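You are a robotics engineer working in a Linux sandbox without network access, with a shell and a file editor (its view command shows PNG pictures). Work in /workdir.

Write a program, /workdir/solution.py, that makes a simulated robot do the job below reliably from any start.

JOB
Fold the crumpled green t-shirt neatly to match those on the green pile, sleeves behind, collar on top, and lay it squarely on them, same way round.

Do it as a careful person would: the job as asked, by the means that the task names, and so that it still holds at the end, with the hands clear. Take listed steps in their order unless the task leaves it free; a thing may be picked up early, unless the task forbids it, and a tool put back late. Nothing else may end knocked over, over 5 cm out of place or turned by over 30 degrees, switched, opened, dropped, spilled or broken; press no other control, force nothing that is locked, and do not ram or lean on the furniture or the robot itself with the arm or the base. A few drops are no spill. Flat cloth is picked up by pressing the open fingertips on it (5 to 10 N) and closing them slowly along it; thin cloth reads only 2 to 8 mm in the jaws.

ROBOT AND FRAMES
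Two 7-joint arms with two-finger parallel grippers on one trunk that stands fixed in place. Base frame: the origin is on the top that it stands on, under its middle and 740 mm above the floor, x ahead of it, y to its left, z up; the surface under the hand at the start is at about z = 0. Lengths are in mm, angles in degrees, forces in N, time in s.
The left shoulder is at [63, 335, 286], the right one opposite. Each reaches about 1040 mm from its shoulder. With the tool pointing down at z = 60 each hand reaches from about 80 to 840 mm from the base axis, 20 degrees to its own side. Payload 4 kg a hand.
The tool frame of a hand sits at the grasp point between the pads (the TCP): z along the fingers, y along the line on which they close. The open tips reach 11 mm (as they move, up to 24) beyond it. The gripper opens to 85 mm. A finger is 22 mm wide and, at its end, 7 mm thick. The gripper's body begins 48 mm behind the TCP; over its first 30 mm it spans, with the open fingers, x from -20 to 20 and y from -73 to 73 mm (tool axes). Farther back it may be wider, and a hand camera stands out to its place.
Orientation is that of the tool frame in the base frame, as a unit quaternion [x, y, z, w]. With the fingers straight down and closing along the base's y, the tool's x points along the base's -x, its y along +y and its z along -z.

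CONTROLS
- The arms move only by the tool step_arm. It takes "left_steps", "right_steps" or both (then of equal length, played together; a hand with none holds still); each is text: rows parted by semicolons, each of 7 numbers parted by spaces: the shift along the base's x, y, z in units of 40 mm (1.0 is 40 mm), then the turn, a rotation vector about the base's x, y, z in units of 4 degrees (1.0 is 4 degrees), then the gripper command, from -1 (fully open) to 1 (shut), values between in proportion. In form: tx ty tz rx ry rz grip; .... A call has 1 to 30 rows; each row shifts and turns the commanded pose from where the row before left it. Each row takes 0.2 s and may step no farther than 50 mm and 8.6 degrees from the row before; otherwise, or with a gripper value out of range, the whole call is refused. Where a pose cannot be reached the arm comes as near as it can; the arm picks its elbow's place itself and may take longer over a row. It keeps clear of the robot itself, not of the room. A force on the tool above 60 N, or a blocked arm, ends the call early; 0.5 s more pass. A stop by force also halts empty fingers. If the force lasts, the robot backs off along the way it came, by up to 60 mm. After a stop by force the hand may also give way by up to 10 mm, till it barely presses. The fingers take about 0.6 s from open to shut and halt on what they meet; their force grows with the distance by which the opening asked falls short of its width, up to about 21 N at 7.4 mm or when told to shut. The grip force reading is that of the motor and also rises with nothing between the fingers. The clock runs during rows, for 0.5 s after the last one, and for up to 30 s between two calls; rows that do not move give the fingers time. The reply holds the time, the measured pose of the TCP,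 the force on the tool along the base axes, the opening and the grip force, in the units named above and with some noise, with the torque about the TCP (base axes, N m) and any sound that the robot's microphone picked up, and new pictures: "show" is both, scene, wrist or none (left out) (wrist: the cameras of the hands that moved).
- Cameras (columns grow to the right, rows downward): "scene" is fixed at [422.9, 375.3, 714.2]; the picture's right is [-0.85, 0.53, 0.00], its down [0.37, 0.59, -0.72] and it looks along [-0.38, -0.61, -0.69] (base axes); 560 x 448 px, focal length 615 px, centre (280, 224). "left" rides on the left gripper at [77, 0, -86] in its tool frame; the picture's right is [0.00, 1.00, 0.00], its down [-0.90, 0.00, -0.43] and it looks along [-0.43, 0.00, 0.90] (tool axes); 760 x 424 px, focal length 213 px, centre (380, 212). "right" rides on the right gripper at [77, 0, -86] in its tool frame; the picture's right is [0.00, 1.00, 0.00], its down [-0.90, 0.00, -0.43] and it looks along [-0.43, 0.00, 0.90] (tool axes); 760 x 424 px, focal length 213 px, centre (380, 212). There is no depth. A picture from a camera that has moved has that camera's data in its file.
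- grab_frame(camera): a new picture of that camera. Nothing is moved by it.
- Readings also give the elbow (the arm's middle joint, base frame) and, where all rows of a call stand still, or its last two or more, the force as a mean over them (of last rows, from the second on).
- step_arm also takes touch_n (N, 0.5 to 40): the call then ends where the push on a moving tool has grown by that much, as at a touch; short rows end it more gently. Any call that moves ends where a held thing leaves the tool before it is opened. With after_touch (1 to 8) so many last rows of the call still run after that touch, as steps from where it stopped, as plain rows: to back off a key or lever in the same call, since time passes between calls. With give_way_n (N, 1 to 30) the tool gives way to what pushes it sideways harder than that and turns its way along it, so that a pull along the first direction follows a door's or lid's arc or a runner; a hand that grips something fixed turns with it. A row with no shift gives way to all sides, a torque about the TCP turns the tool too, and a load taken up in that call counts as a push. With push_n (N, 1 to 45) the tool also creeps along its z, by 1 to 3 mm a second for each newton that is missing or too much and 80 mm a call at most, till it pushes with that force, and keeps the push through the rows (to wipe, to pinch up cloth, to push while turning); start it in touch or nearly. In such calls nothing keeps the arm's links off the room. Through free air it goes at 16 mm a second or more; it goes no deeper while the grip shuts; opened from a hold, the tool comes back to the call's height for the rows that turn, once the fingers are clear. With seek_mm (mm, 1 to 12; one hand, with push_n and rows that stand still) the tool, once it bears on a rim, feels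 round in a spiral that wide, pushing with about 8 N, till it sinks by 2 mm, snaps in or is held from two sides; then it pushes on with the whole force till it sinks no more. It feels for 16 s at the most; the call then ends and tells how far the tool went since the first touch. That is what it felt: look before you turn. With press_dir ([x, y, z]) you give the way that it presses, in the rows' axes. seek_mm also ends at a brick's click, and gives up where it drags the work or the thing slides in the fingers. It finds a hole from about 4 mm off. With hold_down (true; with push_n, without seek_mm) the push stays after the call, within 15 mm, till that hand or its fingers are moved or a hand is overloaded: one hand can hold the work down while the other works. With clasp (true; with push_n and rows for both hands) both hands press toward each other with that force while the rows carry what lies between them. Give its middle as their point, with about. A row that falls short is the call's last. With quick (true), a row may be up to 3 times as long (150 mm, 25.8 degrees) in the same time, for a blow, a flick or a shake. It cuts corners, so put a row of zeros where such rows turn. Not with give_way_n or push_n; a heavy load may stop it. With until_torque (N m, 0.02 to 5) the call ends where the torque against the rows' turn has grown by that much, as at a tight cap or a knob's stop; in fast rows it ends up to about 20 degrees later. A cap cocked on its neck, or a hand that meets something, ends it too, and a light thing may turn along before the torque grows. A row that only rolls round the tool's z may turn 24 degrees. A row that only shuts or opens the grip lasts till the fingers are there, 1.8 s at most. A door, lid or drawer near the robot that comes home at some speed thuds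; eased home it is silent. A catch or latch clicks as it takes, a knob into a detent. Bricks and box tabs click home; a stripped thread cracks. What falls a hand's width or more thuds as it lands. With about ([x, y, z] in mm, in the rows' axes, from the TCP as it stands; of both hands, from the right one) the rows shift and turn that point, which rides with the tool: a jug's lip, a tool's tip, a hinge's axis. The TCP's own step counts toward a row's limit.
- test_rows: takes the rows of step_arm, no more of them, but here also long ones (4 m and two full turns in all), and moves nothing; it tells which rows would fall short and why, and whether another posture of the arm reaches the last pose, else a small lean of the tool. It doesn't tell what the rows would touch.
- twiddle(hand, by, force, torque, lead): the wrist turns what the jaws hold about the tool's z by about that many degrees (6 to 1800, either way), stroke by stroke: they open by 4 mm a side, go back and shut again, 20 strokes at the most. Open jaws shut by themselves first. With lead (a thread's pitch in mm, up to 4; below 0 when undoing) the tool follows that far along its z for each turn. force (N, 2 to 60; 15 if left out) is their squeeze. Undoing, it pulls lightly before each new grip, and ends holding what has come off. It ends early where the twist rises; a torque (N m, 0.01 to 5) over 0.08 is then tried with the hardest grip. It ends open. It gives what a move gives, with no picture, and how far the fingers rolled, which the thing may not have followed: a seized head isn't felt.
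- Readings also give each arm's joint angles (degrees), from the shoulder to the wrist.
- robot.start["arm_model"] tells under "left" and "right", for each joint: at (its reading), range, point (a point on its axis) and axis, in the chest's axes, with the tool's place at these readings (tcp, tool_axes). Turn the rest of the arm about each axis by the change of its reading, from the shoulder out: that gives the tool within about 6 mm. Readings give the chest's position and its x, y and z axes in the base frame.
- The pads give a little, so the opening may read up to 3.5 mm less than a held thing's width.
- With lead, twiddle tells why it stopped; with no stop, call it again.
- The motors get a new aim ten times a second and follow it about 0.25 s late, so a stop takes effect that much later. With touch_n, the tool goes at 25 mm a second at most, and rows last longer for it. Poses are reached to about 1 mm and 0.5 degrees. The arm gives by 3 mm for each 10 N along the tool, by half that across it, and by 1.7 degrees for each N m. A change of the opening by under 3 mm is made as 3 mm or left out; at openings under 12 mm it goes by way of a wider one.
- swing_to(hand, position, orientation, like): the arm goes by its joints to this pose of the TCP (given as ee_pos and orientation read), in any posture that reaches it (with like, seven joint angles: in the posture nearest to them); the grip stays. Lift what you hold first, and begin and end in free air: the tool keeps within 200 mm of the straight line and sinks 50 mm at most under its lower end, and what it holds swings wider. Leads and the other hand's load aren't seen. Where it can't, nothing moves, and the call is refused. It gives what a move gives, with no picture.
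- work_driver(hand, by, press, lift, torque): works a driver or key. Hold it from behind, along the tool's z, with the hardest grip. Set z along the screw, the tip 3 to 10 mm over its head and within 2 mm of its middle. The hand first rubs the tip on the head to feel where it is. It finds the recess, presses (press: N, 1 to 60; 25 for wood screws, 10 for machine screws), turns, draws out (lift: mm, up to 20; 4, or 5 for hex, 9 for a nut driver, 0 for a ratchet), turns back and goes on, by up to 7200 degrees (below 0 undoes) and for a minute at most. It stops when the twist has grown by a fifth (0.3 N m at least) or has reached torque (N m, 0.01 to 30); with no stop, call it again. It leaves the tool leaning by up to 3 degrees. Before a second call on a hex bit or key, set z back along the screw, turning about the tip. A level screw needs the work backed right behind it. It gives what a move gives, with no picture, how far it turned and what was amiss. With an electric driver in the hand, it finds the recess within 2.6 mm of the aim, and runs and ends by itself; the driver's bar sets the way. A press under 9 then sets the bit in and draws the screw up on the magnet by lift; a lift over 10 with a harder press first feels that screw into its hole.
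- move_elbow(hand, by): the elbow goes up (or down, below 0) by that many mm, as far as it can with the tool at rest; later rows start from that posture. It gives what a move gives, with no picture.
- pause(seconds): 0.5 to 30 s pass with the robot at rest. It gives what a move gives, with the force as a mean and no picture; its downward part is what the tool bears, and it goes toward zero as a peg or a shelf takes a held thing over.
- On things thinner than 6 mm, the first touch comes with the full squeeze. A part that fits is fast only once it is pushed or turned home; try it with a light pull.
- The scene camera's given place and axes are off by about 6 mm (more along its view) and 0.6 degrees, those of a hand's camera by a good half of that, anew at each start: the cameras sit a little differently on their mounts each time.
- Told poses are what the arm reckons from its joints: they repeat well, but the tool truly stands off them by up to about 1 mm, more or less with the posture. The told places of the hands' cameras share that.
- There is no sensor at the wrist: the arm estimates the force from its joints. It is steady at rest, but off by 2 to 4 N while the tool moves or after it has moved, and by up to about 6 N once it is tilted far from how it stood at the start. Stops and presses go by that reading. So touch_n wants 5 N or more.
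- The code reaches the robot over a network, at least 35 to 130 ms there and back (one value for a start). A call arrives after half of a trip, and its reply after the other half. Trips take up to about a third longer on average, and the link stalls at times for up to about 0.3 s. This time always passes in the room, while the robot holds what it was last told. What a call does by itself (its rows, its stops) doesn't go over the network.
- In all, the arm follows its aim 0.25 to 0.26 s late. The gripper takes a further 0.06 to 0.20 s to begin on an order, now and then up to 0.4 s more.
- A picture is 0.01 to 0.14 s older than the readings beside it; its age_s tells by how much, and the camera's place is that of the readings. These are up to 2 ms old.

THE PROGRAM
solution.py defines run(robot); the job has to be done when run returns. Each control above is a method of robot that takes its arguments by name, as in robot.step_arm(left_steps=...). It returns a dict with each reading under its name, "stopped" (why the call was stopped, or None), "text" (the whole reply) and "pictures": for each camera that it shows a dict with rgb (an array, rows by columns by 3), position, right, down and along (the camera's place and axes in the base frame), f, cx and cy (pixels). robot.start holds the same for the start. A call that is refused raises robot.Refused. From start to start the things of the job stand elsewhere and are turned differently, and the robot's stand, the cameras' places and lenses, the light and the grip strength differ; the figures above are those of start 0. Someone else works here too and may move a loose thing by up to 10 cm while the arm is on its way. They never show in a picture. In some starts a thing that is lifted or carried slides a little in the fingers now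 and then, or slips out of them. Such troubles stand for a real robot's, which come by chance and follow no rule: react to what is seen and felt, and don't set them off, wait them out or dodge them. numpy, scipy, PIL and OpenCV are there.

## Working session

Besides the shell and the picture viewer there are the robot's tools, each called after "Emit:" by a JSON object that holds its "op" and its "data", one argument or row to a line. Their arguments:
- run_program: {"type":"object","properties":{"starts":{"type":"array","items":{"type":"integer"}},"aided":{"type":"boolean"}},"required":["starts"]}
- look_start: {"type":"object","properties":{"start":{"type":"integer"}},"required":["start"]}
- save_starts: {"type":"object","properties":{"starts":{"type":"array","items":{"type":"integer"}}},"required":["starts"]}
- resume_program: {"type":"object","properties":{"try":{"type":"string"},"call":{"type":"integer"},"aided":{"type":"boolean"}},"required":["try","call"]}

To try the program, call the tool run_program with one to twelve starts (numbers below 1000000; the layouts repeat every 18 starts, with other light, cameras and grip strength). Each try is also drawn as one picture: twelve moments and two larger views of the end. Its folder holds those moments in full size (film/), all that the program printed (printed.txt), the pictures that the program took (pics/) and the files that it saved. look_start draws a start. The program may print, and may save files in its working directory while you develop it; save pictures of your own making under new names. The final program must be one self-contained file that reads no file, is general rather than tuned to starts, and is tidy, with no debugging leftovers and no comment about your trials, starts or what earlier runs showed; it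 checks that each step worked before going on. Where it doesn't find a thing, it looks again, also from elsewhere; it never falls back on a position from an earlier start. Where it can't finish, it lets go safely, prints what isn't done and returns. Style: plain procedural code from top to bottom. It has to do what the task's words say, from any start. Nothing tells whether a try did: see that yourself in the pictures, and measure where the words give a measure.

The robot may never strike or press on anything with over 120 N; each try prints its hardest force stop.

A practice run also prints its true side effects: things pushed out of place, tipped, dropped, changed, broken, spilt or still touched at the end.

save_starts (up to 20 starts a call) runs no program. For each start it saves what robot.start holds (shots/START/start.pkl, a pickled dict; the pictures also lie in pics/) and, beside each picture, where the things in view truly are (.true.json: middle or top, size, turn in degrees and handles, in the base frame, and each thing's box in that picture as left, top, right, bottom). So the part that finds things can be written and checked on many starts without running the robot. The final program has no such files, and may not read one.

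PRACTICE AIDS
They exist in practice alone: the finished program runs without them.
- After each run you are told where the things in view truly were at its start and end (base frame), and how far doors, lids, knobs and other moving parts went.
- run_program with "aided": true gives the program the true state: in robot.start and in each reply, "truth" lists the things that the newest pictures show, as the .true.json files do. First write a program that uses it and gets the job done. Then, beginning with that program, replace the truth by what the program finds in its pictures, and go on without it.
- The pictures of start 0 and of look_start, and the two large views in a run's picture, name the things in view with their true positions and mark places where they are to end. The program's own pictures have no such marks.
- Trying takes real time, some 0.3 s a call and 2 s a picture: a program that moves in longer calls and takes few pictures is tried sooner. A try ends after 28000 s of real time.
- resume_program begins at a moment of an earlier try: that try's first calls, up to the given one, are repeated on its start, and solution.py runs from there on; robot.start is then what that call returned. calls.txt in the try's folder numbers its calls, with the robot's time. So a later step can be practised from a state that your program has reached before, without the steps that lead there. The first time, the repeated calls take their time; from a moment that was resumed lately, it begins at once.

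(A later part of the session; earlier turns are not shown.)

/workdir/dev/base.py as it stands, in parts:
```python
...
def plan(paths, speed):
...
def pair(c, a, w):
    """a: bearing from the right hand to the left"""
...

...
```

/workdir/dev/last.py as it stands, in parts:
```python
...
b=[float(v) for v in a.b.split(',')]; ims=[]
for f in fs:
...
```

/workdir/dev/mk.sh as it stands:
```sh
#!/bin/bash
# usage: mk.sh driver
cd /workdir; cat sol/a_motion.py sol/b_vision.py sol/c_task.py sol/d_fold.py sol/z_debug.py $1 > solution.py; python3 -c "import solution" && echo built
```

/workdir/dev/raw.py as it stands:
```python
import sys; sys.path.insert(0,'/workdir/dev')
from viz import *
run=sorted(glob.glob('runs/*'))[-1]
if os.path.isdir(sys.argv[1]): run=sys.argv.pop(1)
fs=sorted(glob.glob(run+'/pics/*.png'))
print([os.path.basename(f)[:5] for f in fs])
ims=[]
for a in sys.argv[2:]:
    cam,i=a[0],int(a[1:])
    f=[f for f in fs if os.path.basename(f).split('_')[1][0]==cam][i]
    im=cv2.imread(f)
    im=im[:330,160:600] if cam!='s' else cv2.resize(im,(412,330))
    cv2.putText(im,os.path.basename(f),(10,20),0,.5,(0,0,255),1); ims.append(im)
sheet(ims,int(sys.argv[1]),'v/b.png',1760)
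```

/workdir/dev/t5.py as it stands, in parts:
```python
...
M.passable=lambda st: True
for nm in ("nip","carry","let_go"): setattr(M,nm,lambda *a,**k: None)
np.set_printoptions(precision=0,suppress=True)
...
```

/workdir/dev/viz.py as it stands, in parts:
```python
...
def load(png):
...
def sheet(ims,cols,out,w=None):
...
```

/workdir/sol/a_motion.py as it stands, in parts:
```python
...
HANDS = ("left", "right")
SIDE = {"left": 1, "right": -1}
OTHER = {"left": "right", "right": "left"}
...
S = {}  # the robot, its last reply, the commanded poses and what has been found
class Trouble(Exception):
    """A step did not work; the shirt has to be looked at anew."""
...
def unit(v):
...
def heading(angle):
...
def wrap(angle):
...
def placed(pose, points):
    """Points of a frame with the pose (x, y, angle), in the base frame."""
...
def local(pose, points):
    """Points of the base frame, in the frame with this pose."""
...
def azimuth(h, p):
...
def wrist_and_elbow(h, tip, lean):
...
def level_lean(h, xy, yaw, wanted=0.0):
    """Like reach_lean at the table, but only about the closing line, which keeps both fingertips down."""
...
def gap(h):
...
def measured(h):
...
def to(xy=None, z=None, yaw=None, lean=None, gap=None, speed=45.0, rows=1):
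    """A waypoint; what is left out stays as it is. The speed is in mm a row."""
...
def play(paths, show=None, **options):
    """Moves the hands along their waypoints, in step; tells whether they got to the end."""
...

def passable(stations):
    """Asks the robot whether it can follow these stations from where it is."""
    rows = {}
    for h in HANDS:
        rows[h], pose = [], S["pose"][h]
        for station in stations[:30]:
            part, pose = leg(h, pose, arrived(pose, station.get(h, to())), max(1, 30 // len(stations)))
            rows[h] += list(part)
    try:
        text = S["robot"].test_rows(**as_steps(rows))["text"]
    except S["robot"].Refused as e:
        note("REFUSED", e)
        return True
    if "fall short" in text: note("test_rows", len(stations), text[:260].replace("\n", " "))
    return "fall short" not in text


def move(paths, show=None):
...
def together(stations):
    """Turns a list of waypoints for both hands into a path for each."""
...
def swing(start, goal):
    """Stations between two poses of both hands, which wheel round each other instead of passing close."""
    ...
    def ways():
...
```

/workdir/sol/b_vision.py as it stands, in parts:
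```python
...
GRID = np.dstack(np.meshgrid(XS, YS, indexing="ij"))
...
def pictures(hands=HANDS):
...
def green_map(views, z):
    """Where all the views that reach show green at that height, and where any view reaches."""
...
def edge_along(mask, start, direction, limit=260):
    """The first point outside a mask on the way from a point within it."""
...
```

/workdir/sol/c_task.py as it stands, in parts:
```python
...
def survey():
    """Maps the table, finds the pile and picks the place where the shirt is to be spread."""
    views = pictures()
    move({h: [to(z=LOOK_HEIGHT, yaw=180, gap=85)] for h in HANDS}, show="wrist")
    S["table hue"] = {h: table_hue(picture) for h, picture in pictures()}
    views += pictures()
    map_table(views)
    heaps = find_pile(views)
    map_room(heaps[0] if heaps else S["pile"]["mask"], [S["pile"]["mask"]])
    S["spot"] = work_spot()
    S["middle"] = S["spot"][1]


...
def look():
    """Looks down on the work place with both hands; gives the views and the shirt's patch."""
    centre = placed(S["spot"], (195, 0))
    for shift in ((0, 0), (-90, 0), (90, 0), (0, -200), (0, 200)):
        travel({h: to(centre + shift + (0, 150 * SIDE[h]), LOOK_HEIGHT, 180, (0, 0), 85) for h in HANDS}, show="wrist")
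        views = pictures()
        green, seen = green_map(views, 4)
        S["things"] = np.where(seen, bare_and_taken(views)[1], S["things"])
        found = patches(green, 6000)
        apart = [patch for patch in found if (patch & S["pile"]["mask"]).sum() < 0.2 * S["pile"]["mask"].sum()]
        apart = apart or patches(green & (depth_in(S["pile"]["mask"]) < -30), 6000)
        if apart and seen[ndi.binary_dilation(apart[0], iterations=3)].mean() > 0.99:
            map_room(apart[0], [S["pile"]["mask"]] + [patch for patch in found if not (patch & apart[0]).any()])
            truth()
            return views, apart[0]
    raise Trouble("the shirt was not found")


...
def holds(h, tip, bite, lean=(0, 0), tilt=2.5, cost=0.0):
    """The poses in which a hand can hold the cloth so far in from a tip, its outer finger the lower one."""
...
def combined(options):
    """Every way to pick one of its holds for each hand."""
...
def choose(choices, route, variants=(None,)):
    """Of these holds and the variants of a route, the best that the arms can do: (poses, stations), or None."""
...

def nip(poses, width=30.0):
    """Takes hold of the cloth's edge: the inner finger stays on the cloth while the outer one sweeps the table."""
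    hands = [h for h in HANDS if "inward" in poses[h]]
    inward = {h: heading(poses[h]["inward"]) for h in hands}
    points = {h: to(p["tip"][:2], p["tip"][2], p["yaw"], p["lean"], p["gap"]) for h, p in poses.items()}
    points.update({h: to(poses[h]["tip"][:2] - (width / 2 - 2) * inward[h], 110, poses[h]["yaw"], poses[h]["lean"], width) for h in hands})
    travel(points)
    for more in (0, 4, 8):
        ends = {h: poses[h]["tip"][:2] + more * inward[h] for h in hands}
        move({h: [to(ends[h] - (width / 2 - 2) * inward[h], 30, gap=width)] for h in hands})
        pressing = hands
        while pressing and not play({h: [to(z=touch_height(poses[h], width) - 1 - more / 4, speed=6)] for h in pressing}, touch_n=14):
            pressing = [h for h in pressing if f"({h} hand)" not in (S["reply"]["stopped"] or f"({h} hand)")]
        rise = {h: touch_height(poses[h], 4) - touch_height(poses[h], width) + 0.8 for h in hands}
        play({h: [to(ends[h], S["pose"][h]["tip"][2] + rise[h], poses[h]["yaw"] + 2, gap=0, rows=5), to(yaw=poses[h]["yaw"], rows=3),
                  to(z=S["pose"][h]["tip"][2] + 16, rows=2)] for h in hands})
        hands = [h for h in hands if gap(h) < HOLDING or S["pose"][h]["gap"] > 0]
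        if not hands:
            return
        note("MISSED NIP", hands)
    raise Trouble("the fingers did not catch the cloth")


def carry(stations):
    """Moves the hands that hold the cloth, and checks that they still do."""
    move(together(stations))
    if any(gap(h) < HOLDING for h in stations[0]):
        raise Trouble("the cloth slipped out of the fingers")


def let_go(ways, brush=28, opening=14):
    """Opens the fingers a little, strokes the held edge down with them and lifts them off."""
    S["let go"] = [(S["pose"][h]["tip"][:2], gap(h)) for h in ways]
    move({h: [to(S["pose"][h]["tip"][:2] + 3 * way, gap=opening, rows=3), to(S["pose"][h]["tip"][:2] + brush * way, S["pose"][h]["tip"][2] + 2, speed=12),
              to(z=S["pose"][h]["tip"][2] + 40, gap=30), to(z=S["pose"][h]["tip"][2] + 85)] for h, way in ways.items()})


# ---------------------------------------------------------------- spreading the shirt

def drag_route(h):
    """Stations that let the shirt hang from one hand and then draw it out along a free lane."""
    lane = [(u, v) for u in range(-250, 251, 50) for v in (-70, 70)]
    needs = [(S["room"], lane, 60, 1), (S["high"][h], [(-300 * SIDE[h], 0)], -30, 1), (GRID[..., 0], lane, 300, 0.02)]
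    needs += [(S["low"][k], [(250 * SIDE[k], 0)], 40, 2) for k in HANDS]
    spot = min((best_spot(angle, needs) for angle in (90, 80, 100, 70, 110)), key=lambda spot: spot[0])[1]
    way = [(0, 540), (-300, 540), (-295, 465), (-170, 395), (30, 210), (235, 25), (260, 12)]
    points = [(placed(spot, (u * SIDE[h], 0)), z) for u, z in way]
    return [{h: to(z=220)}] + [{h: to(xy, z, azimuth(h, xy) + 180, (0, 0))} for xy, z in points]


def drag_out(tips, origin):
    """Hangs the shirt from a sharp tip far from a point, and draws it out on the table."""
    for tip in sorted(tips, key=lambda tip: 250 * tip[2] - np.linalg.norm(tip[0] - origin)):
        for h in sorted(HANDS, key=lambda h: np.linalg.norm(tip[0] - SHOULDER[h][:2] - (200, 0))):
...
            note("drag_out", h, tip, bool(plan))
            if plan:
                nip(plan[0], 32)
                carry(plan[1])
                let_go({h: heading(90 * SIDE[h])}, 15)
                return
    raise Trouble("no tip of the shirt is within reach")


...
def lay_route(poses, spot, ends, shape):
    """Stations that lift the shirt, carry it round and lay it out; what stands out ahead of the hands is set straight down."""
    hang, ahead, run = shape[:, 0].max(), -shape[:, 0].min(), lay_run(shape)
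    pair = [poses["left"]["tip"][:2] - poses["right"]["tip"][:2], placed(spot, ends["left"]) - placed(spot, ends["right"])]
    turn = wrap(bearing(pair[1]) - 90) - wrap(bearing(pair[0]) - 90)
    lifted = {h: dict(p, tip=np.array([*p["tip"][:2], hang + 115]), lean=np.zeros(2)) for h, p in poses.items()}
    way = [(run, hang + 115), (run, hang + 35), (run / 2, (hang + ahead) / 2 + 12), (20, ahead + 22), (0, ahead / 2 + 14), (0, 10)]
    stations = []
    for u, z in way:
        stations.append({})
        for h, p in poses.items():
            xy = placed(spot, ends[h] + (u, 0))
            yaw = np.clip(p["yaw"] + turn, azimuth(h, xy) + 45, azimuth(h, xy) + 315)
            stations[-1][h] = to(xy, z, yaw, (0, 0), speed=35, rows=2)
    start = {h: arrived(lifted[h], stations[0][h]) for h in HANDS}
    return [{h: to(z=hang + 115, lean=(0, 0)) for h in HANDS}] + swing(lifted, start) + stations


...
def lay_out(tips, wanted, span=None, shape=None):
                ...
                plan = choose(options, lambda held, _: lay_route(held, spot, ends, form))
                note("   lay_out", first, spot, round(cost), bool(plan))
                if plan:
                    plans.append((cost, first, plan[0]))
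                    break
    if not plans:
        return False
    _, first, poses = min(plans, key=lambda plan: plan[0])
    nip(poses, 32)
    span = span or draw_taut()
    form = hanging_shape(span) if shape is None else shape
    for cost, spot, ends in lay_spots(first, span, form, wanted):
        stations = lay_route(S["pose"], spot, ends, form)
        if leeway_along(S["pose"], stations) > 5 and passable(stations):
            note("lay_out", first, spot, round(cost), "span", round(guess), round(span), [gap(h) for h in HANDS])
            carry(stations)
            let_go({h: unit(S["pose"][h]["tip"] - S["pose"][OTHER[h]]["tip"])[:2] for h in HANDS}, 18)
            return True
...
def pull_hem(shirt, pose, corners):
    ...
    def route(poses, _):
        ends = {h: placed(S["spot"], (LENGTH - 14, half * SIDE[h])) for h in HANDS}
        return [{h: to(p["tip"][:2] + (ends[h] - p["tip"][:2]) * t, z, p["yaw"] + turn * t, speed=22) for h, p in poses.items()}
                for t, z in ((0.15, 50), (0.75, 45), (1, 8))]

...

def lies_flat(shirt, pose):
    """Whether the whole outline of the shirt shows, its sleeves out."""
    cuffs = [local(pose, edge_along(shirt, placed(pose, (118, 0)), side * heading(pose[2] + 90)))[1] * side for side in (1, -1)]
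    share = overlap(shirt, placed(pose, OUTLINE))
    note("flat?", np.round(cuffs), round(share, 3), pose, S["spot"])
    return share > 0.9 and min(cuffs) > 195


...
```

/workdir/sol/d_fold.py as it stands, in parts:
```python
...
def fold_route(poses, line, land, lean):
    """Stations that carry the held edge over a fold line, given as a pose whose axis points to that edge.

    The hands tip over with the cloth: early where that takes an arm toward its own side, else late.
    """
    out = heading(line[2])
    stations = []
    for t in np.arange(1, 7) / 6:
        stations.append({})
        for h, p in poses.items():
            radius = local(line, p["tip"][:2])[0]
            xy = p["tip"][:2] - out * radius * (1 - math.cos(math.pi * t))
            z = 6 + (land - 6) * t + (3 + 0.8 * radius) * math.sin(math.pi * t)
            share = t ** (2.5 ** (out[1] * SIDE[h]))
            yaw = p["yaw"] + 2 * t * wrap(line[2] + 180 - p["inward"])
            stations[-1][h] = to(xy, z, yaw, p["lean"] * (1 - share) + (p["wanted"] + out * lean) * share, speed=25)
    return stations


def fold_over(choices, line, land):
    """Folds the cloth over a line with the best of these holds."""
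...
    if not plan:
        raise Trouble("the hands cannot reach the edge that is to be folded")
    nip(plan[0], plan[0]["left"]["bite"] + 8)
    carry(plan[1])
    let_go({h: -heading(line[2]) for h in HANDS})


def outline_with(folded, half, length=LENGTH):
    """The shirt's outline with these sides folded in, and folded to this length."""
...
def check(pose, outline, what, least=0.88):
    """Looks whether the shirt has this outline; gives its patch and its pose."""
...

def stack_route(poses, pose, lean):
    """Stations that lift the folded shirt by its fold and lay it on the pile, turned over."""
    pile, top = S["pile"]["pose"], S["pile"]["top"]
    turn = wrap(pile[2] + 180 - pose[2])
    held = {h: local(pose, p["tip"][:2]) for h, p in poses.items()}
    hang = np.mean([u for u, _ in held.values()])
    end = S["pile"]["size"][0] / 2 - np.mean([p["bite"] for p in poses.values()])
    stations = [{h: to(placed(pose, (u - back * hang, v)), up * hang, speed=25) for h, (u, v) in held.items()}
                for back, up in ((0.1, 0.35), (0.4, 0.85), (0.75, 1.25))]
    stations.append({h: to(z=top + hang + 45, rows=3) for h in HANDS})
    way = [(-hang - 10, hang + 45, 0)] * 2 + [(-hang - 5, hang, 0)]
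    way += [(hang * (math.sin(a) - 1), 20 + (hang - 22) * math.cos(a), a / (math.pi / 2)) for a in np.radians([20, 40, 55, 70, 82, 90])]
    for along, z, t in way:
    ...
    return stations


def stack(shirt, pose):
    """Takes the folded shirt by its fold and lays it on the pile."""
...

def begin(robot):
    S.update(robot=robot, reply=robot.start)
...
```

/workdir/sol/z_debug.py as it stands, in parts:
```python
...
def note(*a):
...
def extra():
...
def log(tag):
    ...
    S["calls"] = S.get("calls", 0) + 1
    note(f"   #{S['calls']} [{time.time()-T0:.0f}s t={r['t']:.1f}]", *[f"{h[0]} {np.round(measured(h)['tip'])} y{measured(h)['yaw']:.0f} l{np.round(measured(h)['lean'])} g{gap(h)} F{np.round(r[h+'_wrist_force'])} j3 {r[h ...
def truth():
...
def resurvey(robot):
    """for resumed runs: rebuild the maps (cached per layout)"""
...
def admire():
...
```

View /workdir/runs/032_start0/film.png

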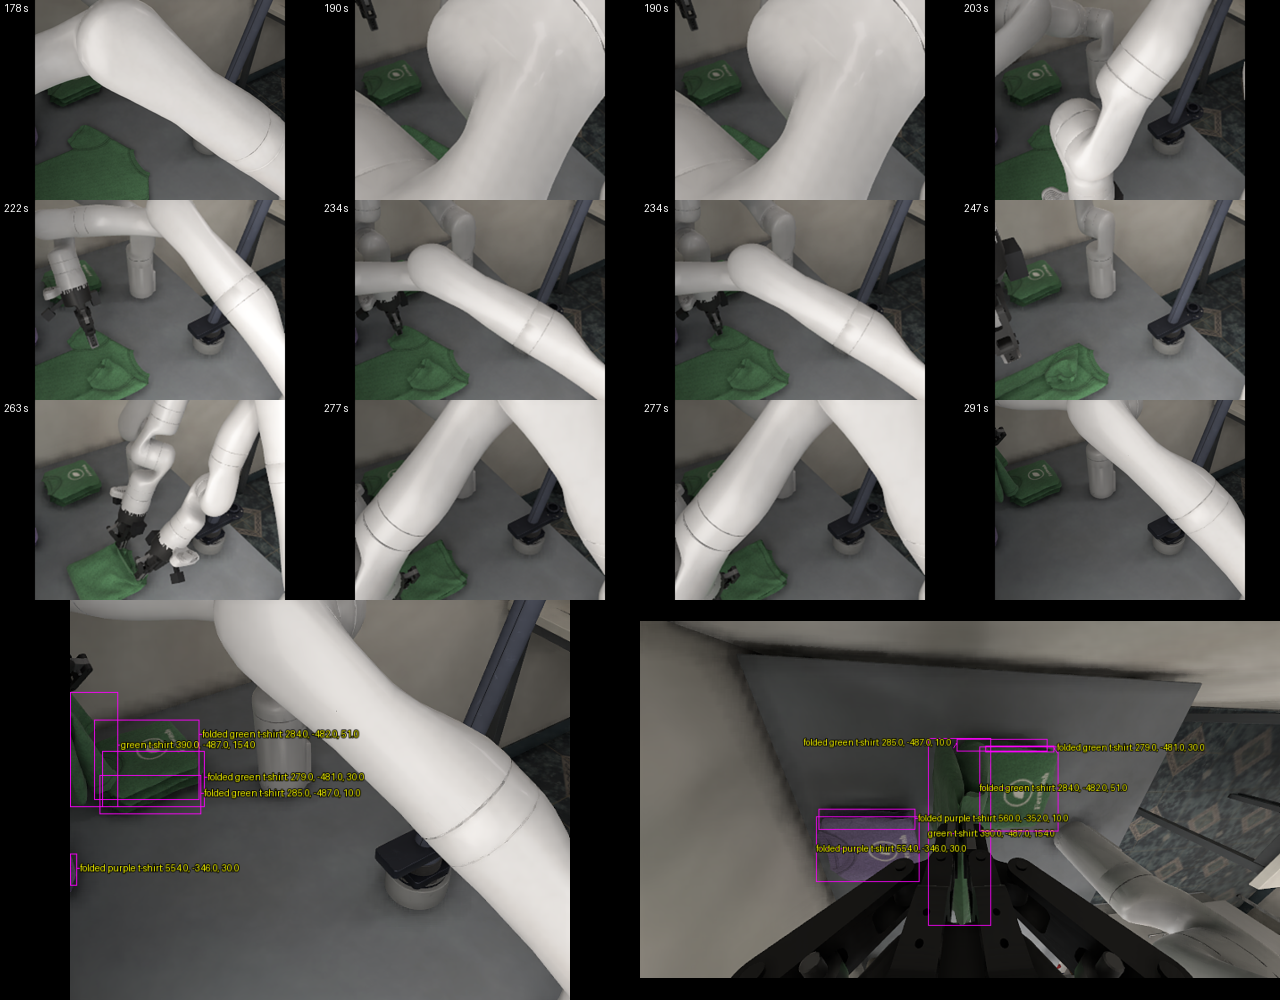

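```bash
cd /workdir; python3 - <<'E'
s=open('sol/z_debug.py').read()
s=s.replace("j3 {r[h+'_joint angles'][2]:.0f} j7","e {elbow_off(h):.0f} j {np.round(r[h+'_joint angles'][:3]).astype(int)} j7")
s+='''def elbow_off(h):
    p = measured(h); wrist, elbow = wrist_and_elbow(h, p["tip"], p["lean"])
    return (np.array(S["reply"][h + "_elbow"]) - elbow)[:2] @ heading(azimuth(h, wrist) + 90 * SIDE[h])
'''
open('sol/z_debug.py','w').write(s)
E
cat > dev/f5.py <<'E'
def run(robot):
    begin(robot)
    for h in HANDS: S["pose"][h]["gap"]=0
    log("");note(S["reply"]["right_elbow"])
    S["reply"]=robot.move_elbow(hand="right",by=300); log(""); note(S["reply"]["right_elbow"],extra())
    S["reply"]=robot.move_elbow(hand="right",by=300); log(""); note(S["reply"]["right_elbow"],extra())
    for xy,z in (((390,-540),275),((400,-115),275),((400,-115),110),((400,-115),275),((390,-540),275),((390,-540),230),((300,-540),200)):
        move({"right":[to(xy,z)],"left":[to((xy[0],xy[1]+120),z)]}); note(S["reply"]["right_elbow"])
E
dev/mk.sh dev/f5.py
```

```text
built
```

Emit:
{"op": "resume_program", "data": {
  "try": "032_start0",
  "call": 97
}}

```text
start 0: the program ran to its end; ended at 310 s after 9 calls; force stops 0; side effects: tee is still touched; picture: runs/033_start0/film.png
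truly, at the start (base frame, mm): green t-shirt middle [295.0, -144.0, 22.0], its own corners (two of the hem, then the upper outer ends) [[233.0, -182.0, 17.0], [240.0, -151.0, 2.0], [294.0, -173.0, 1.0], [255.0, -35.0, 1.0]], the middle of its top edge [331.0, -133.0, 4.0], 23% lying open; folded green t-shirt middle [284.0, -482.0, 51.0], turned -90.0 degrees; folded green t-shirt middle [279.0, -481.0, 30.0], turned -89.0 degrees; folded green t-shirt middle [285.0, -487.0, 10.0], turned -91.0 degrees; folded purple t-shirt middle [554.0, -346.0, 30.0], turned -89.0 degrees; folded purple t-shirt middle [560.0, -352.0, 10.0], turned -91.0 degrees; peg basket middle [575.0, 210.0, 25.0], turned -90.0 degrees
truly, at the end (base frame, mm): green t-shirt middle [322.0, -486.0, 120.0], its own corners (two of the hem, then the upper outer ends) [[369.0, -395.0, 52.0], [327.0, -596.0, 50.0], [338.0, -483.0, 68.0], [350.0, -507.0, 75.0]], the middle of its top edge [389.0, -480.0, 36.0], 19% lying open; folded green t-shirt middle [284.0, -482.0, 51.0], turned -90.0 degrees; folded green t-shirt middle [279.0, -481.0, 30.0], turned -89.0 degrees; folded green t-shirt middle [285.0, -487.0, 10.0], turned -91.0 degrees; folded purple t-shirt middle [554.0, -346.0, 30.0], turned -89.0 degrees; folded purple t-shirt middle [560.0, -352.0, 10.0], turned -91.0 degrees
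```

```bash
cd /workdir; cat runs/033_start0/log.txt | cut -c1-260
```

```text
   #1 [324s t=291.4] l [ 391. -421.  241.] y92 l[ -2. -34.] g4.4 F[-3. -2.  0.] e -12 j [62 55 10] j7 39 | r [ 394. -540.  240.] y92 l[-7. -0.] g3.6 F[-1.  0.  1.] e 227 j [102 -49  87] j7 -105 |
[135.2, -633.0, 568.0]
   #2 [339s t=294.6] l [ 391. -421.  240.] y92 l[ -2. -34.] g4.4 F[-1. -1.  2.] e -12 j [62 55 10] j7 39 | r [ 393. -541.  240.] y91 l[-7. -0.] g3.6 F[-1.  1.  1.] e 23 j [134 -20 161] j7 -64 |
[167.9, -418.1, 682.7] ['right hand out of reach, approached as far as the arm can: row 1', 'the right upper arm leant on something, up to 15 N', 'hardest press of base, trunk or arm so far: 35 N', 'stops so far: 1']
   #3 [343s t=295.5] l [ 391. -421.  240.] y92 l[ -1. -34.] g4.4 F[-1. -1.  2.] e -12 j [62 55 10] j7 39 | r [ 393. -541.  240.] y91 l[-7. -0.] g3.6 F[-1.  1.  1.] e 23 j [134 -20 161] j7 -64 |
[167.9, -418.1, 682.7] ['right hand out of reach, approached as far as the arm can: row 1', 'hardest press of base, trunk or arm so far: 35 N', 'stops so far: 1']
   #4 [347s t=296.3] l [ 390. -421.  273.] y91 l[ -1. -36.] g4.4 F[-3. -2. -2.] e -12 j [62 53 10] j7 38 | r [ 389. -541.  274.] y91 l[-7. -0.] g3.6 F[-1.  0.  0.] e 31 j [128 -18 154] j7 -65 |
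[152.0, -418.8, 687.0]
   #5 [368s t=299.7] l [401.   4. 275.] y91 l[ -2. -34.] g4.4 F[-1. -1.  1.] e -5 j [26 13  6] j7 89 | r [ 399. -117.  275.] y91 l[-7. -0.] g3.6 F[-1.  0. -0.] e 107 j [168 -27 121] j7 -137 |
[243.1, -352.0, 665.1]
   #6 [383s t=301.8] l [401.   5. 110.] y91 l[ -2. -34.] g4.4 F[-1. -1.  1.] e 3 j [22 30  0] j7 119 | r [ 399. -117.  110.] y91 l[-7. -0.] g3.6 F[-1.  2. -0.] e 134 j [174 -38 130] j7 -145 |
[315.9, -342.0, 619.8]
   #7 [395s t=304.0] l [400.   4. 274.] y91 l[ -2. -34.] g4.4 F[-2. -0. -0.] e -6 j [26 13  6] j7 89 | r [ 400. -116.  275.] y91 l[-7. -0.] g3.6 F[0. 2. 0.] e 107 j [168 -27 121] j7 -137 |
[244.0, -352.0, 664.1]
   #8 [421s t=307.3] l [ 392. -420.  276.] y92 l[ -1. -36.] g4.4 F[-2. -1.  0.] e -11 j [61 52 10] j7 38 | r [ 390. -540.  275.] y91 l[-7. -0.] g3.6 F[-1.  2.  1.] e 99 j [109 -24 122] j7 -78 |
[128.9, -484.0, 671.9]
   #9 [429s t=308.8] l [ 390. -421.  230.] y91 l[ -2. -34.] g4.4 F[-3. -1.  1.] e -12 j [62 55  9] j7 40 | r [ 389. -541.  230.] y91 l[-7. -0.] g3.6 F[-1.  2.  1.] e 110 j [109 -27 123] j7 -80 |
[135.9, -500.8, 663.1]
   #10 [438s t=310.2] l [ 301. -421.  200.] y91 l[ -2. -34.] g4.0 F[-2. -2.  1.] e -14 j [69 48  8] j7 38 | r [ 299. -542.  199.] y91 l[-7. -0.] g3.6 F[1. 0. 2.] e 88 j [ 93 -18 120] j7 -71 |
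[81.0, -457.0, 686.9]
```

```bash
cd /workdir; grep -n "" runs/032_start0/calls.txt | sed -n '86,94p'; python3 - <<'E'
s=open('sol/a_motion.py').read()
a=s.index('def passable(')
s=s[:a]+'''def raise_elbow(h):
    """Brings an elbow that has strayed sideways back over its arm."""
    pose = measured(h)
    if np.linalg.norm(S["reply"][h + "_elbow"] - wrist_and_elbow(h, pose["tip"], pose["lean"])[1]) > 70:
        S["reply"] = dict(S["robot"].move_elbow(hand=h, by=300), pictures=S["reply"].get("pictures"))
        log("elbow")


def untwist(h):
    """Swings an arm whose shoulder has wound round back into its plain posture; the hand must be in free air."""
    reply, pose = S["reply"], S["pose"][h]
    joints = reply[h + "_joint angles"]
    if abs(joints[2]) > 70 or joints[1] < 0:
        toward = azimuth(h, pose["tip"])
        plain = [-SIDE[h] * toward, 15, 0, joints[3], 0, joints[5], SIDE[h] * (toward + 180 - pose["yaw"])]
        try:
            S["reply"] = S["robot"].swing_to(hand=h, position=reply[h + "_ee_pos"], orientation=reply[h + "_orientation"], like=plain)
        except S["robot"].Refused as e:
            note("REFUSED", e)
            return
        log("swing"); note("UNTWIST", h, joints, S["reply"][h + "_joint angles"], extra())
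        S["pose"][h] = dict(measured(h), gap=pose["gap"])


'''+s[a:]
open('sol/a_motion.py','w').write(s)
s=open('sol/c_task.py').read()
s=s.replace('''        views = pictures()
        green, seen = green_map(views, 4)
''','''        views = pictures()
        truth()
        for h in HANDS:
            untwist(h)
            raise_elbow(h)
        green, seen = green_map(views, 4)
''').replace("            truth()\n            return views","            return views")
open('sol/c_task.py','w').write(s)
E
cat >> sol/z_debug.py <<'E'
def cached(robot, name):
    import pickle, os
    f = "/workdir/cache/%s.pkl" % name
    if os.path.exists(f):
        begin(robot); S.update(pickle.load(open(f, "rb")))
    else:
        resurvey(robot); save_maps(f)
def save_maps(f="maps.pkl"):
    import pickle
    pickle.dump({k: S[k] for k in ("walls", "things", "low", "high", "room", "pile", "spot", "middle", "table hue")}, open(f, "wb"))
def start_no():
    import os
    return os.getcwd().split("start")[-1]
E
mkdir -p cache; cat > dev/f6.py <<'E'
def run(robot):
    begin(robot)
    for h in HANDS: untwist(h)
    cached(robot, start_no())
    try:
        length, half = S["pile"]["size"] * (1, 0.5)
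        shirt, pose = check(S["spot"], outline_with((1, -1), half, length), "package")
        stack(shirt, pose)
        admire()
    except Trouble as e:
        note("TROUBLE", e)
E
dev/mk.sh dev/f6.py
```

```text
86:86 254.1 s step_arm
87:87 257.4 s step_arm
88:88 262.7 s step_arm
89:89 267.1 s step_arm
90:90 271.1 s step_arm
91:91 274.4 s test_rows
92:92 277.4 s step_arm
93:93 278.4 s step_arm
94:94 280.2 s step_arm
built
```

Emit:
{"op": "resume_program", "data": {
  "try": "032_start0",
  "call": 90,
  "aided": true
}}

```text
start 0: the program ran to its end; ended at 320 s after 15 calls; force stops 0; side effects: tee is still touched; picture: runs/034_start0/film.png
truly, at the start (base frame, mm): green t-shirt middle [295.0, -144.0, 22.0], its own corners (two of the hem, then the upper outer ends) [[233.0, -182.0, 17.0], [240.0, -151.0, 2.0], [294.0, -173.0, 1.0], [255.0, -35.0, 1.0]], the middle of its top edge [331.0, -133.0, 4.0], 23% lying open; folded green t-shirt middle [284.0, -482.0, 51.0], turned -90.0 degrees; folded green t-shirt middle [279.0, -481.0, 30.0], turned -89.0 degrees; folded green t-shirt middle [285.0, -487.0, 10.0], turned -91.0 degrees; folded purple t-shirt middle [554.0, -346.0, 30.0], turned -89.0 degrees; folded purple t-shirt middle [560.0, -352.0, 10.0], turned -91.0 degrees; peg basket middle [575.0, 210.0, 25.0], turned -90.0 degrees
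truly, at the end (base frame, mm): green t-shirt middle [274.0, -489.0, 70.0], its own corners (two of the hem, then the upper outer ends) [[351.0, -431.0, 66.0], [318.0, -582.0, 18.0], [311.0, -475.0, 66.0], [321.0, -521.0, 73.0]], the middle of its top edge [386.0, -470.0, 61.0], 33% lying open; folded green t-shirt middle [284.0, -482.0, 51.0], turned -90.0 degrees; folded green t-shirt middle [279.0, -481.0, 30.0], turned -89.0 degrees; folded green t-shirt middle [285.0, -487.0, 10.0], turned -91.0 degrees; folded purple t-shirt middle [554.0, -346.0, 30.0], turned -89.0 degrees; folded purple t-shirt middle [560.0, -352.0, 10.0], turned -91.0 degrees
```

```bash
cd /workdir; cat runs/034_start0/log.txt | cut -c1-240; python3 dev/last.py -q -i=-4 -b 130,440,-640,-320 -r 0.6 -z 70 >/dev/null; python3 dev/raw.py 3 r-2 r-1 s-1; python3 -c "
import cv2,sys; sys.path.insert(0,'dev'); from viz import *
sheet([cv2.imread('v/b.png')],1,'v/b.png')"
```

```text
   #1 [320s t=278.1] l [432.  91. 400.] y180 l[-0.  0.] g85.2 F[-1. -0.  0.] e -98 j [68 24 62] j7 -13 | r [ 432. -210.  401.] y180 l[0. 0.] g85.2 F[-0.  1.  1.] e 2 j [19 11  2] j7 -18 |
UNTWIST right [155.6, -14.2, 126.7, 74.1, 11.3, 97.1, -26.7] [18.9, 10.7, 1.5, 72.7, -0.2, 96.6, -17.8] []
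cwd /workdir/runs/034_start0
   #2 [324s t=281.3] l [459.  28. 339.] y180 l[0. 0.] g85.2 F[1. 1. 0.] e -109 j [67 33 59] j7 -16 | r [ 439. -508.  280.] y180 l[-0.  0.] g85.2 F[-1.  1.  1.] e -20 j [-13  16  16] j7 30 |
   #3 [329s t=283.3] l [459.  28. 399.] y180 l[ 0. -0.] g85.2 F[-1.  1.  1.] e -92 j [62 33 58] j7 -19 | r [ 438. -509.  400.] y180 l[-0.  0.] g85.2 F[ 0. -0.  1.] e -17 j [-14  15  17] j7 29 |
   #4 [337s t=286.4] l [441. 333. 299.] y180 l[ 0. -0.] g85.2 F[-1.  1. -1.] e -88 j [49 16 66] j7 18 | r [ 301. -439.  290.] y180 l[-1.  1.] g85.2 F[-1.  1.  2.] e 11 j [-10  -4  13] j7 23 |
   #5 [340s t=287.6] l [441. 332. 299.] y180 l[ 0. -0.] g85.2 F[-1.  0. -1.] e -88 j [50 16 66] j7 18 | r [ 301. -530.  290.] y180 l[-0.  0.] g85.2 F[-1.  2.  1.] e 1 j [-18   1  23] j7 40 |
print height 54 0.983818624621644
pile 54 (array([ 284.4, -485.7, -178. ]), array([196.3, 178.9]))
   #6 [349s t=291.6] l [423.  89. 399.] y180 l[ 0. -0.] g85.2 F[-2.  1. -2.] e -93 j [70 22 61] j7 -15 | r [ 423. -210.  400.] y180 l[-0.  0.] g85.2 F[-0.  0.  0.] e 8 j [14 10 -5] j7 -19 |
   truth [[238, -27, 5], [238, -92, 6], [319, -35, 18], [315, -98, 14]] neck [237.0, -49.0, 2.0] open 0.28 top 34.0
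   #7 [353s t=293.6] l [423.  89. 399.] y180 l[ 0. -0.] g85.2 F[-1. -0. -0.] e -35 j [51 17 27] j7 -26 | r [ 423. -210.  400.] y180 l[-0.  0.] g85.2 F[-0.  0.  1.] e 8 j [14 10 -5] j7 -19 |
CHECK package [227.2 -54.8  -0.6] 0.95 0.937 50:-89/87 110:-88/88 180:-83/85 u 6/196
   chosen 12 -10 21 [(89, array([ -7.2, -23.9])), (89, array([-7. ,  0.1]))]
   #8 [367s t=300.0] l [417.   3. 109.] y90 l[ -7. -24.] g41.6 F[-1.  0.  1.] e 18 j [22 33 -5] j7 88 | r [ 421. -117.  110.] y89 l[-7. -0.] g42.0 F[-0.  1.  2.] e -12 j [32 31  7] j7 -112 |
   #9 [371s t=301.1] l [418.   3.  29.] y90 l[ -7. -24.] g41.6 F[-1. -2.  1.] e 30 j [20 42 -7] j7 97 | r [ 420. -117.   30.] y89 l[-7. -0.] g42.0 F[-1. -0.  1.] e -12 j [32 39  6] j7 -110 |
   #10 [384s t=303.1] l [418.   2.   6.] y90 l[ -8. -24.] g42.4 F[-2. -2.  5.] e 36 j [19 45 -9] j7 99 | r [ 421. -116.    2.] y89 l[-7.  0.] g42.4 F[-2. -0.  8.] e -12 j [31 42  5] j7 -109 |
   #11 [407s t=305.8] l [399.   2.  21.] y90 l[ -8. -24.] g6.4 F[-1. -0.  1.] e 40 j [ 20  42 -10] j7 98 | r [ 401. -117.   15.] y90 l[-7.  0.] g5.2 F[-0.  1. -2.] e -12 j [32 39  5] j7 -110 |
   #12 [452s t=313.2] l [ 391. -422.  271.] y92 l[ -1. -36.] g6.4 F[-1. -1.  1.] e 16 j [57 53 -6] j7 33 | r [ 396. -540.  271.] y92 l[-7. -0.] g5.2 F[1. 2. 1.] e -55 j [-4 19 35] j7 -49 |
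   #13 [499s t=318.5] l [ 208. -429.   75.] y92 l[  9. -24.] g5.2 F[-1. -0.  3.] e -20 j [85 56 10] j7 10 | r [ 213. -547.   74.] y92 l[21.  4.] g3.6 F[-1. -1.  3.] e -55 j [-58  21  31] j7 52 |
   #14 [510s t=319.9] l [ 203. -429.   74.] y92 l[  9. -24.] g20.4 F[-0. -0.  2.] e -20 j [86 56 10] j7 9 | r [ 203. -547.   74.] y92 l[21.  4.] g20.4 F[1. 0. 0.] e -58 j [-60  21  32] j7 52 |
SHORT {'left': array([ 180., -429.,  159.]), 'right': array([ 184., -549.,  159.])} ['left hand out of reach, approached as far as the arm can: row 4 (row 4: the arm would meet the other arm; short by 5.0 mm and 0.0 degrees)']
TROUBLE a pose was out of reach
['122_l', '122_r', '125_l', '125_r', '126_l', '126_r', '127_l', '127_r', '128_r', '129_l', '129_r']Traceback (most recent call last):
  File "/workdir/dev/raw.py", line 10, in <module>
    f=[f for f in fs if os.path.basename(f).split('_')[1][0]==cam][i]
      ~~~~~~~~~~~~~~~~~~~~~~~~~~~~~~~~~~~~~~~~~~~~~~~~~~~~~~~~~~~~^^^
IndexError: list index out of range
```

View /workdir/v/b.png

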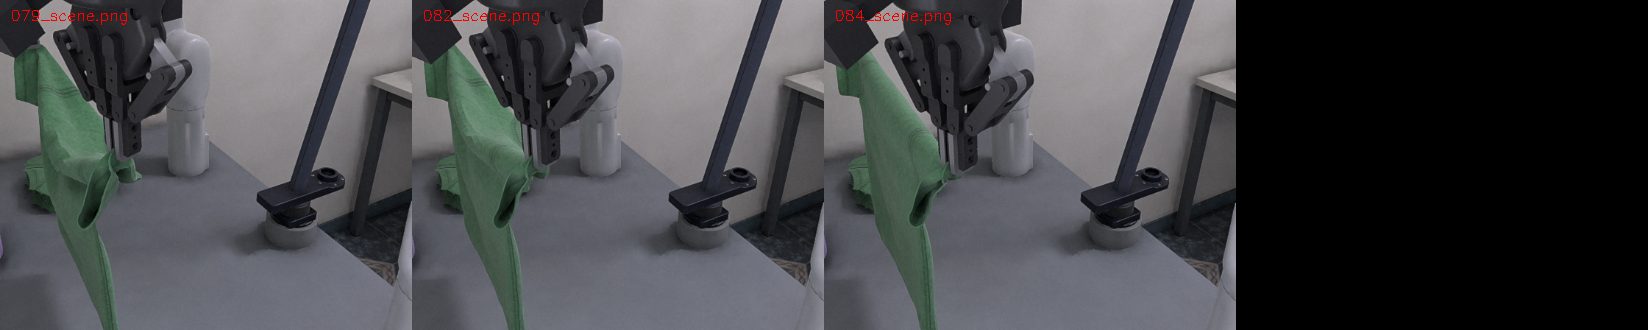

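```bash
cd /workdir; ls runs/034_start0/ runs/034_start0/film; python3 -c "
import cv2
im=cv2.imread('runs/034_start0/film.png'); print(im.shape); cv2.imwrite('v/b.png',im[400:])"
```

```text
runs/034_start0/:
calls.txt
film
film.png
log.txt
pics
printed.txt
snap01.png
snap02.png
solution.py

runs/034_start0/film:
00_178s.png
01_190s.png
02_203s.png
03_222s.png
04_234s.png
05_247s.png
06_247s.png
07_263s.png
08_278s.png
09_294s.png
10_313s.png
11_320s.png
(1000, 1280, 3)
```

View /workdir/v/b.png

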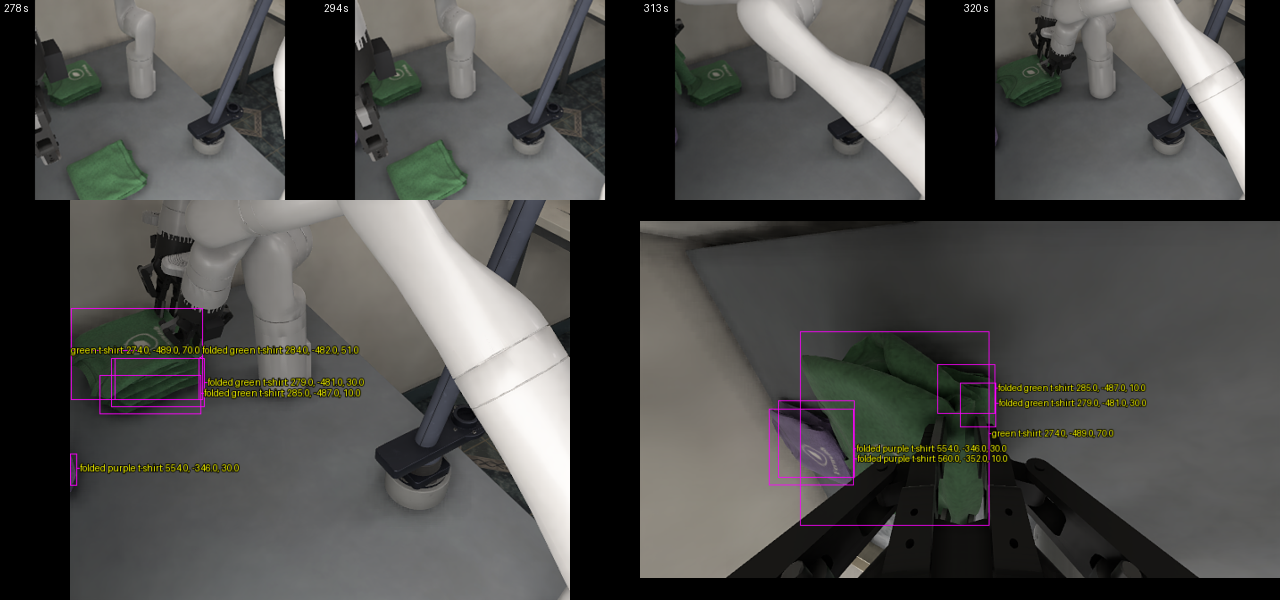

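```bash
cd /workdir; python3 - <<'E'
s=open('sol/c_task.py').read()
a=s.index('def let_go(');b=s.index('# ---------------------------------------------------------------- spreading')
s=s[:a]+'''def with_release(stations, ways, brush=28, opening=14):
    """Adds four stations: the fingers open a little, stroke the held edge down these ways, and lift off."""
    steps = ((3, 0, opening, 3), (brush, 2, opening, 3), (brush, 40, 30, 1), (brush, 85, 30, 1))
    return stations + [{h: to(last["xy"] + along * ways[h], last["z"] + up, gap=width, rows=rows) for h, last in stations[-1].items()}
                       for along, up, width, rows in steps]


def carry_and_release(stations):
    carry(stations[:-4])
    S["let go"] = [(S["pose"][h]["tip"][:2], gap(h)) for h in stations[0]]
    if not play(together(stations[-4:])):
        play({h: [to(gap=30, rows=3), to(z=point["z"])] for h, point in stations[-1].items()})


def perform(plan):
    """Carries out what was chosen; tells whether there was a plan at all."""
    if plan:
        nip(plan[0])
        carry_and_release(plan[1])
    return bool(plan)


'''+s[b:]
s=s.replace("def nip(poses, width=30.0):","def nip(poses):").replace('''    inward = {h: heading(poses[h]["inward"]) for h in hands}
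''','''    inward = {h: heading(poses[h]["inward"]) for h in hands}
    width = poses[hands[0]]["bite"] + 9
''')
s=s.replace('''    return [{h: to(z=220)}] + [{h: to(xy, z, azimuth(h, xy) + 180, (0, 0))} for xy, z in points]
''','''    stations = [{h: to(z=220)}] + [{h: to(xy, z, azimuth(h, xy) + 180, (0, 0))} for xy, z in points]
    return with_release(stations, {h: heading(90 * SIDE[h])}, 15)
''')
s=s.replace('''            plan = choose(combined({h: holds(h, tip, 22)}), lambda held, stations: stations, [drag_route(h)])
            note("drag_out", h, tip, bool(plan))
            if plan:
                nip(plan[0], 32)
                carry(plan[1])
                let_go({h: heading(90 * SIDE[h])}, 15)
                return
''','''            note("drag_out", h, tip)
            if perform(choose(combined({h: holds(h, tip, 22)}), lambda held, stations: stations, [drag_route(h)])):
                return
''')
s=s.replace('''    return [{h: to(z=hang + 115, lean=(0, 0)) for h in HANDS}] + swing(lifted, start) + stations
''','''    stations = [{h: to(z=hang + 115, lean=(0, 0)) for h in HANDS}] + swing(lifted, start) + stations
    return with_release(stations, {h: SIDE[h] * unit(pair[1]) for h in HANDS}, 18)
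''')
s=s.replace("    nip(poses, 32)\n    span","    nip(poses)\n    span")
s=s.replace('''            carry(stations)
            let_go({h: unit(S["pose"][h]["tip"] - S["pose"][OTHER[h]]["tip"])[:2] for h in HANDS}, 18)
''','''            carry_and_release(stations)
''')
a=s.index('''        return [{h: to(p["tip"][:2] + (ends[h]''');b=s.index('def lies_flat')
s=s[:a]+'''        stations = [{h: to(p["tip"][:2] + (ends[h] - p["tip"][:2]) * t, z, p["yaw"] + turn * t, speed=22) for h, p in poses.items()}
                    for t, z in ((0.15, 50), (0.75, 45), (1, 8))]
        return with_release(stations, dict.fromkeys(HANDS, heading(S["spot"][2])), 18)

    note("pull_hem", edges)
    return perform(choose(combined({h: holds(h, (edges[h], outward + 180), 19) for h in HANDS}), route))


'''+s[b:]
open('sol/c_task.py','w').write(s)

s=open('sol/d_fold.py').read()
s=s.replace('''speed=25)
    return stations


def fold_over''','''speed=25)
    return with_release(stations, dict.fromkeys(HANDS, -out))


def fold_over''')
s=s.replace('''    plan = choose(choices, lambda held, lean: fold_route(held, line, land, lean), (32, 22, 12))
    if not plan:
        raise Trouble("the hands cannot reach the edge that is to be folded")
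    nip(plan[0], plan[0]["left"]["bite"] + 8)
    carry(plan[1])
    let_go({h: -heading(line[2]) for h in HANDS})
''','''    if not perform(choose(choices, lambda held, lean: fold_route(held, line, land, lean), (32, 22, 12))):
        raise Trouble("the hands cannot reach the edge that is to be folded")
''')
a=s.index('def stack_route(');b=s.index('def begin')
s=s[:a]+'''def stack_route(poses, package, hang, lean):
    """Stations that lift the folded shirt by its shoulders and lay it on the pile, turned over."""
    pile, top = S["pile"]["pose"], S["pile"]["top"]
    turn = wrap(pile[2] + 180 - package[2])
    held = {h: local(package, p["tip"][:2]) for h, p in poses.items()}
    stations = [{h: to(placed(package, (u + along * hang, v)), up * hang, speed=25) for h, (u, v) in held.items()}
                for along, up in ((0.1, 0.35), (0.4, 0.8), (0.8, 1.15))]
    stations.append({h: to(z=top + hang + 45, rows=3) for h in HANDS})
    way = [(hang / 2, hang + 45, 0), (hang + 8, hang + 45, 0), (hang + 8, hang, 0)]
    way += [(hang * (1 - math.sin(a)), 20 + (hang - 22) * math.cos(a), a / (math.pi / 2)) for a in np.radians([20, 40, 55, 70, 82, 90])]
    for along, z, t in way:
        stations.append({h: to(placed(pile, held[h] * (1, -1) + (along, 0)), top + z, p["yaw"] + turn,
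                               placed((0, 0, turn), p["wanted"]) + lean[h] * t * heading(pile[2]), speed=30 if z > hang else 20, rows=2)
                         for h, p in poses.items()})
    return with_release(stations, dict.fromkeys(HANDS, -heading(pile[2])), opening=18)


def stack(shirt, pose):
    """Takes the folded shirt by shoulders and hem together, and lays it on the pile."""
    pile = S["pile"]["pose"]
    flat = local(pose, GRID[shirt])
    low, high = flat.min(axis=0), flat.max(axis=0)
    package = np.array([*placed(pose, (low + high) / 2), pose[2]])
    options = {}
    for h in HANDS:
        edge = edge_along(shirt, placed(package, (0, 62 * SIDE[h])), heading(pose[2] + 180))
        leans = [level_lean(h, placed(pile, (-70, -62 * SIDE[h])), pile[2] + 90, SIDE[h] * lean) for lean in (0, 12, 24)]
        options[h] = [hold for lean in leans if lean is not None for hold in holds(h, (edge, pose[2]), 28, lean, 6)]
    leans = [dict(zip(HANDS, pair)) for pair in ((30, 30), (15, 30), (30, 15), (0, 30), (30, 0), (0, 0))]
    if not perform(choose(combined(options), lambda held, lean: stack_route(held, package, high[0] - low[0] - 28, lean), leans)):
        raise Trouble("the hands cannot both reach the pile")


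'''+s[b:]
open('sol/d_fold.py','w').write(s)
E
dev/mk.sh dev/f6.py; sed -i 's/for nm in ("nip","carry","let_go")/for nm in ("nip","carry_and_release")/' dev/t5.py; python3 dev/t5.py T
```

```text
built
== -632 284
T   no plan 0 0
the hands cannot both reach the pile
== -582 334
T   chosen 57 -39 48 [(90, array([  6., -48.])), (90, array([ 6., -8.]))]
== -482 284
T   chosen 36 -21 23 [(90, array([  6., -22.])), (90, array([6., 0.]))]
== -482 334
T   chosen 36 -27 30 [(90, array([  6., -27.])), (90, array([6., 0.]))]
== -382 334
T   chosen 18 -17 19 [(90, array([ 6., -9.])), (90, array([ 6., 12.]))]
== -282 284
T   no plan 0 36
the hands cannot both reach the pile
```

Emit:
{"op": "resume_program", "data": {
  "try": "032_start0",
  "call": 90,
  "aided": true
}}

```text
start 0: the program ran to its end; ended at 316 s after 13 calls; force stops 0; side effects: none; picture: runs/035_start0/film.png
truly, at the start (base frame, mm): green t-shirt middle [295.0, -144.0, 22.0], its own corners (two of the hem, then the upper outer ends) [[233.0, -182.0, 17.0], [240.0, -151.0, 2.0], [294.0, -173.0, 1.0], [255.0, -35.0, 1.0]], the middle of its top edge [331.0, -133.0, 4.0], 23% lying open; folded green t-shirt middle [284.0, -482.0, 51.0], turned -90.0 degrees; folded green t-shirt middle [279.0, -481.0, 30.0], turned -89.0 degrees; folded green t-shirt middle [285.0, -487.0, 10.0], turned -91.0 degrees; folded purple t-shirt middle [554.0, -346.0, 30.0], turned -89.0 degrees; folded purple t-shirt middle [560.0, -352.0, 10.0], turned -91.0 degrees; peg basket middle [575.0, 210.0, 25.0], turned -90.0 degrees
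truly, at the end (base frame, mm): green t-shirt middle [283.0, -438.0, 65.0], its own corners (two of the hem, then the upper outer ends) [[370.0, -452.0, 77.0], [376.0, -518.0, 72.0], [296.0, -379.0, 72.0], [231.0, -379.0, 51.0]], the middle of its top edge [288.0, -339.0, 2.0], 32% lying open; folded green t-shirt middle [284.0, -482.0, 51.0], turned -90.0 degrees; folded green t-shirt middle [285.0, -487.0, 10.0], turned -91.0 degrees; folded purple t-shirt middle [554.0, -346.0, 30.0], turned -89.0 degrees; folded purple t-shirt middle [560.0, -352.0, 10.0], turned -91.0 degrees; guest tray middle [305.0, 430.0, 13.0], turned -90.0 degrees; guest soap middle [225.0, 610.0, 26.0], turned -99.0 degrees; peg basket middle [575.0, 210.0, 25.0], turned -90.0 degrees; guest soap middle [315.0, 642.0, 26.0], turned -94.0 degrees
```

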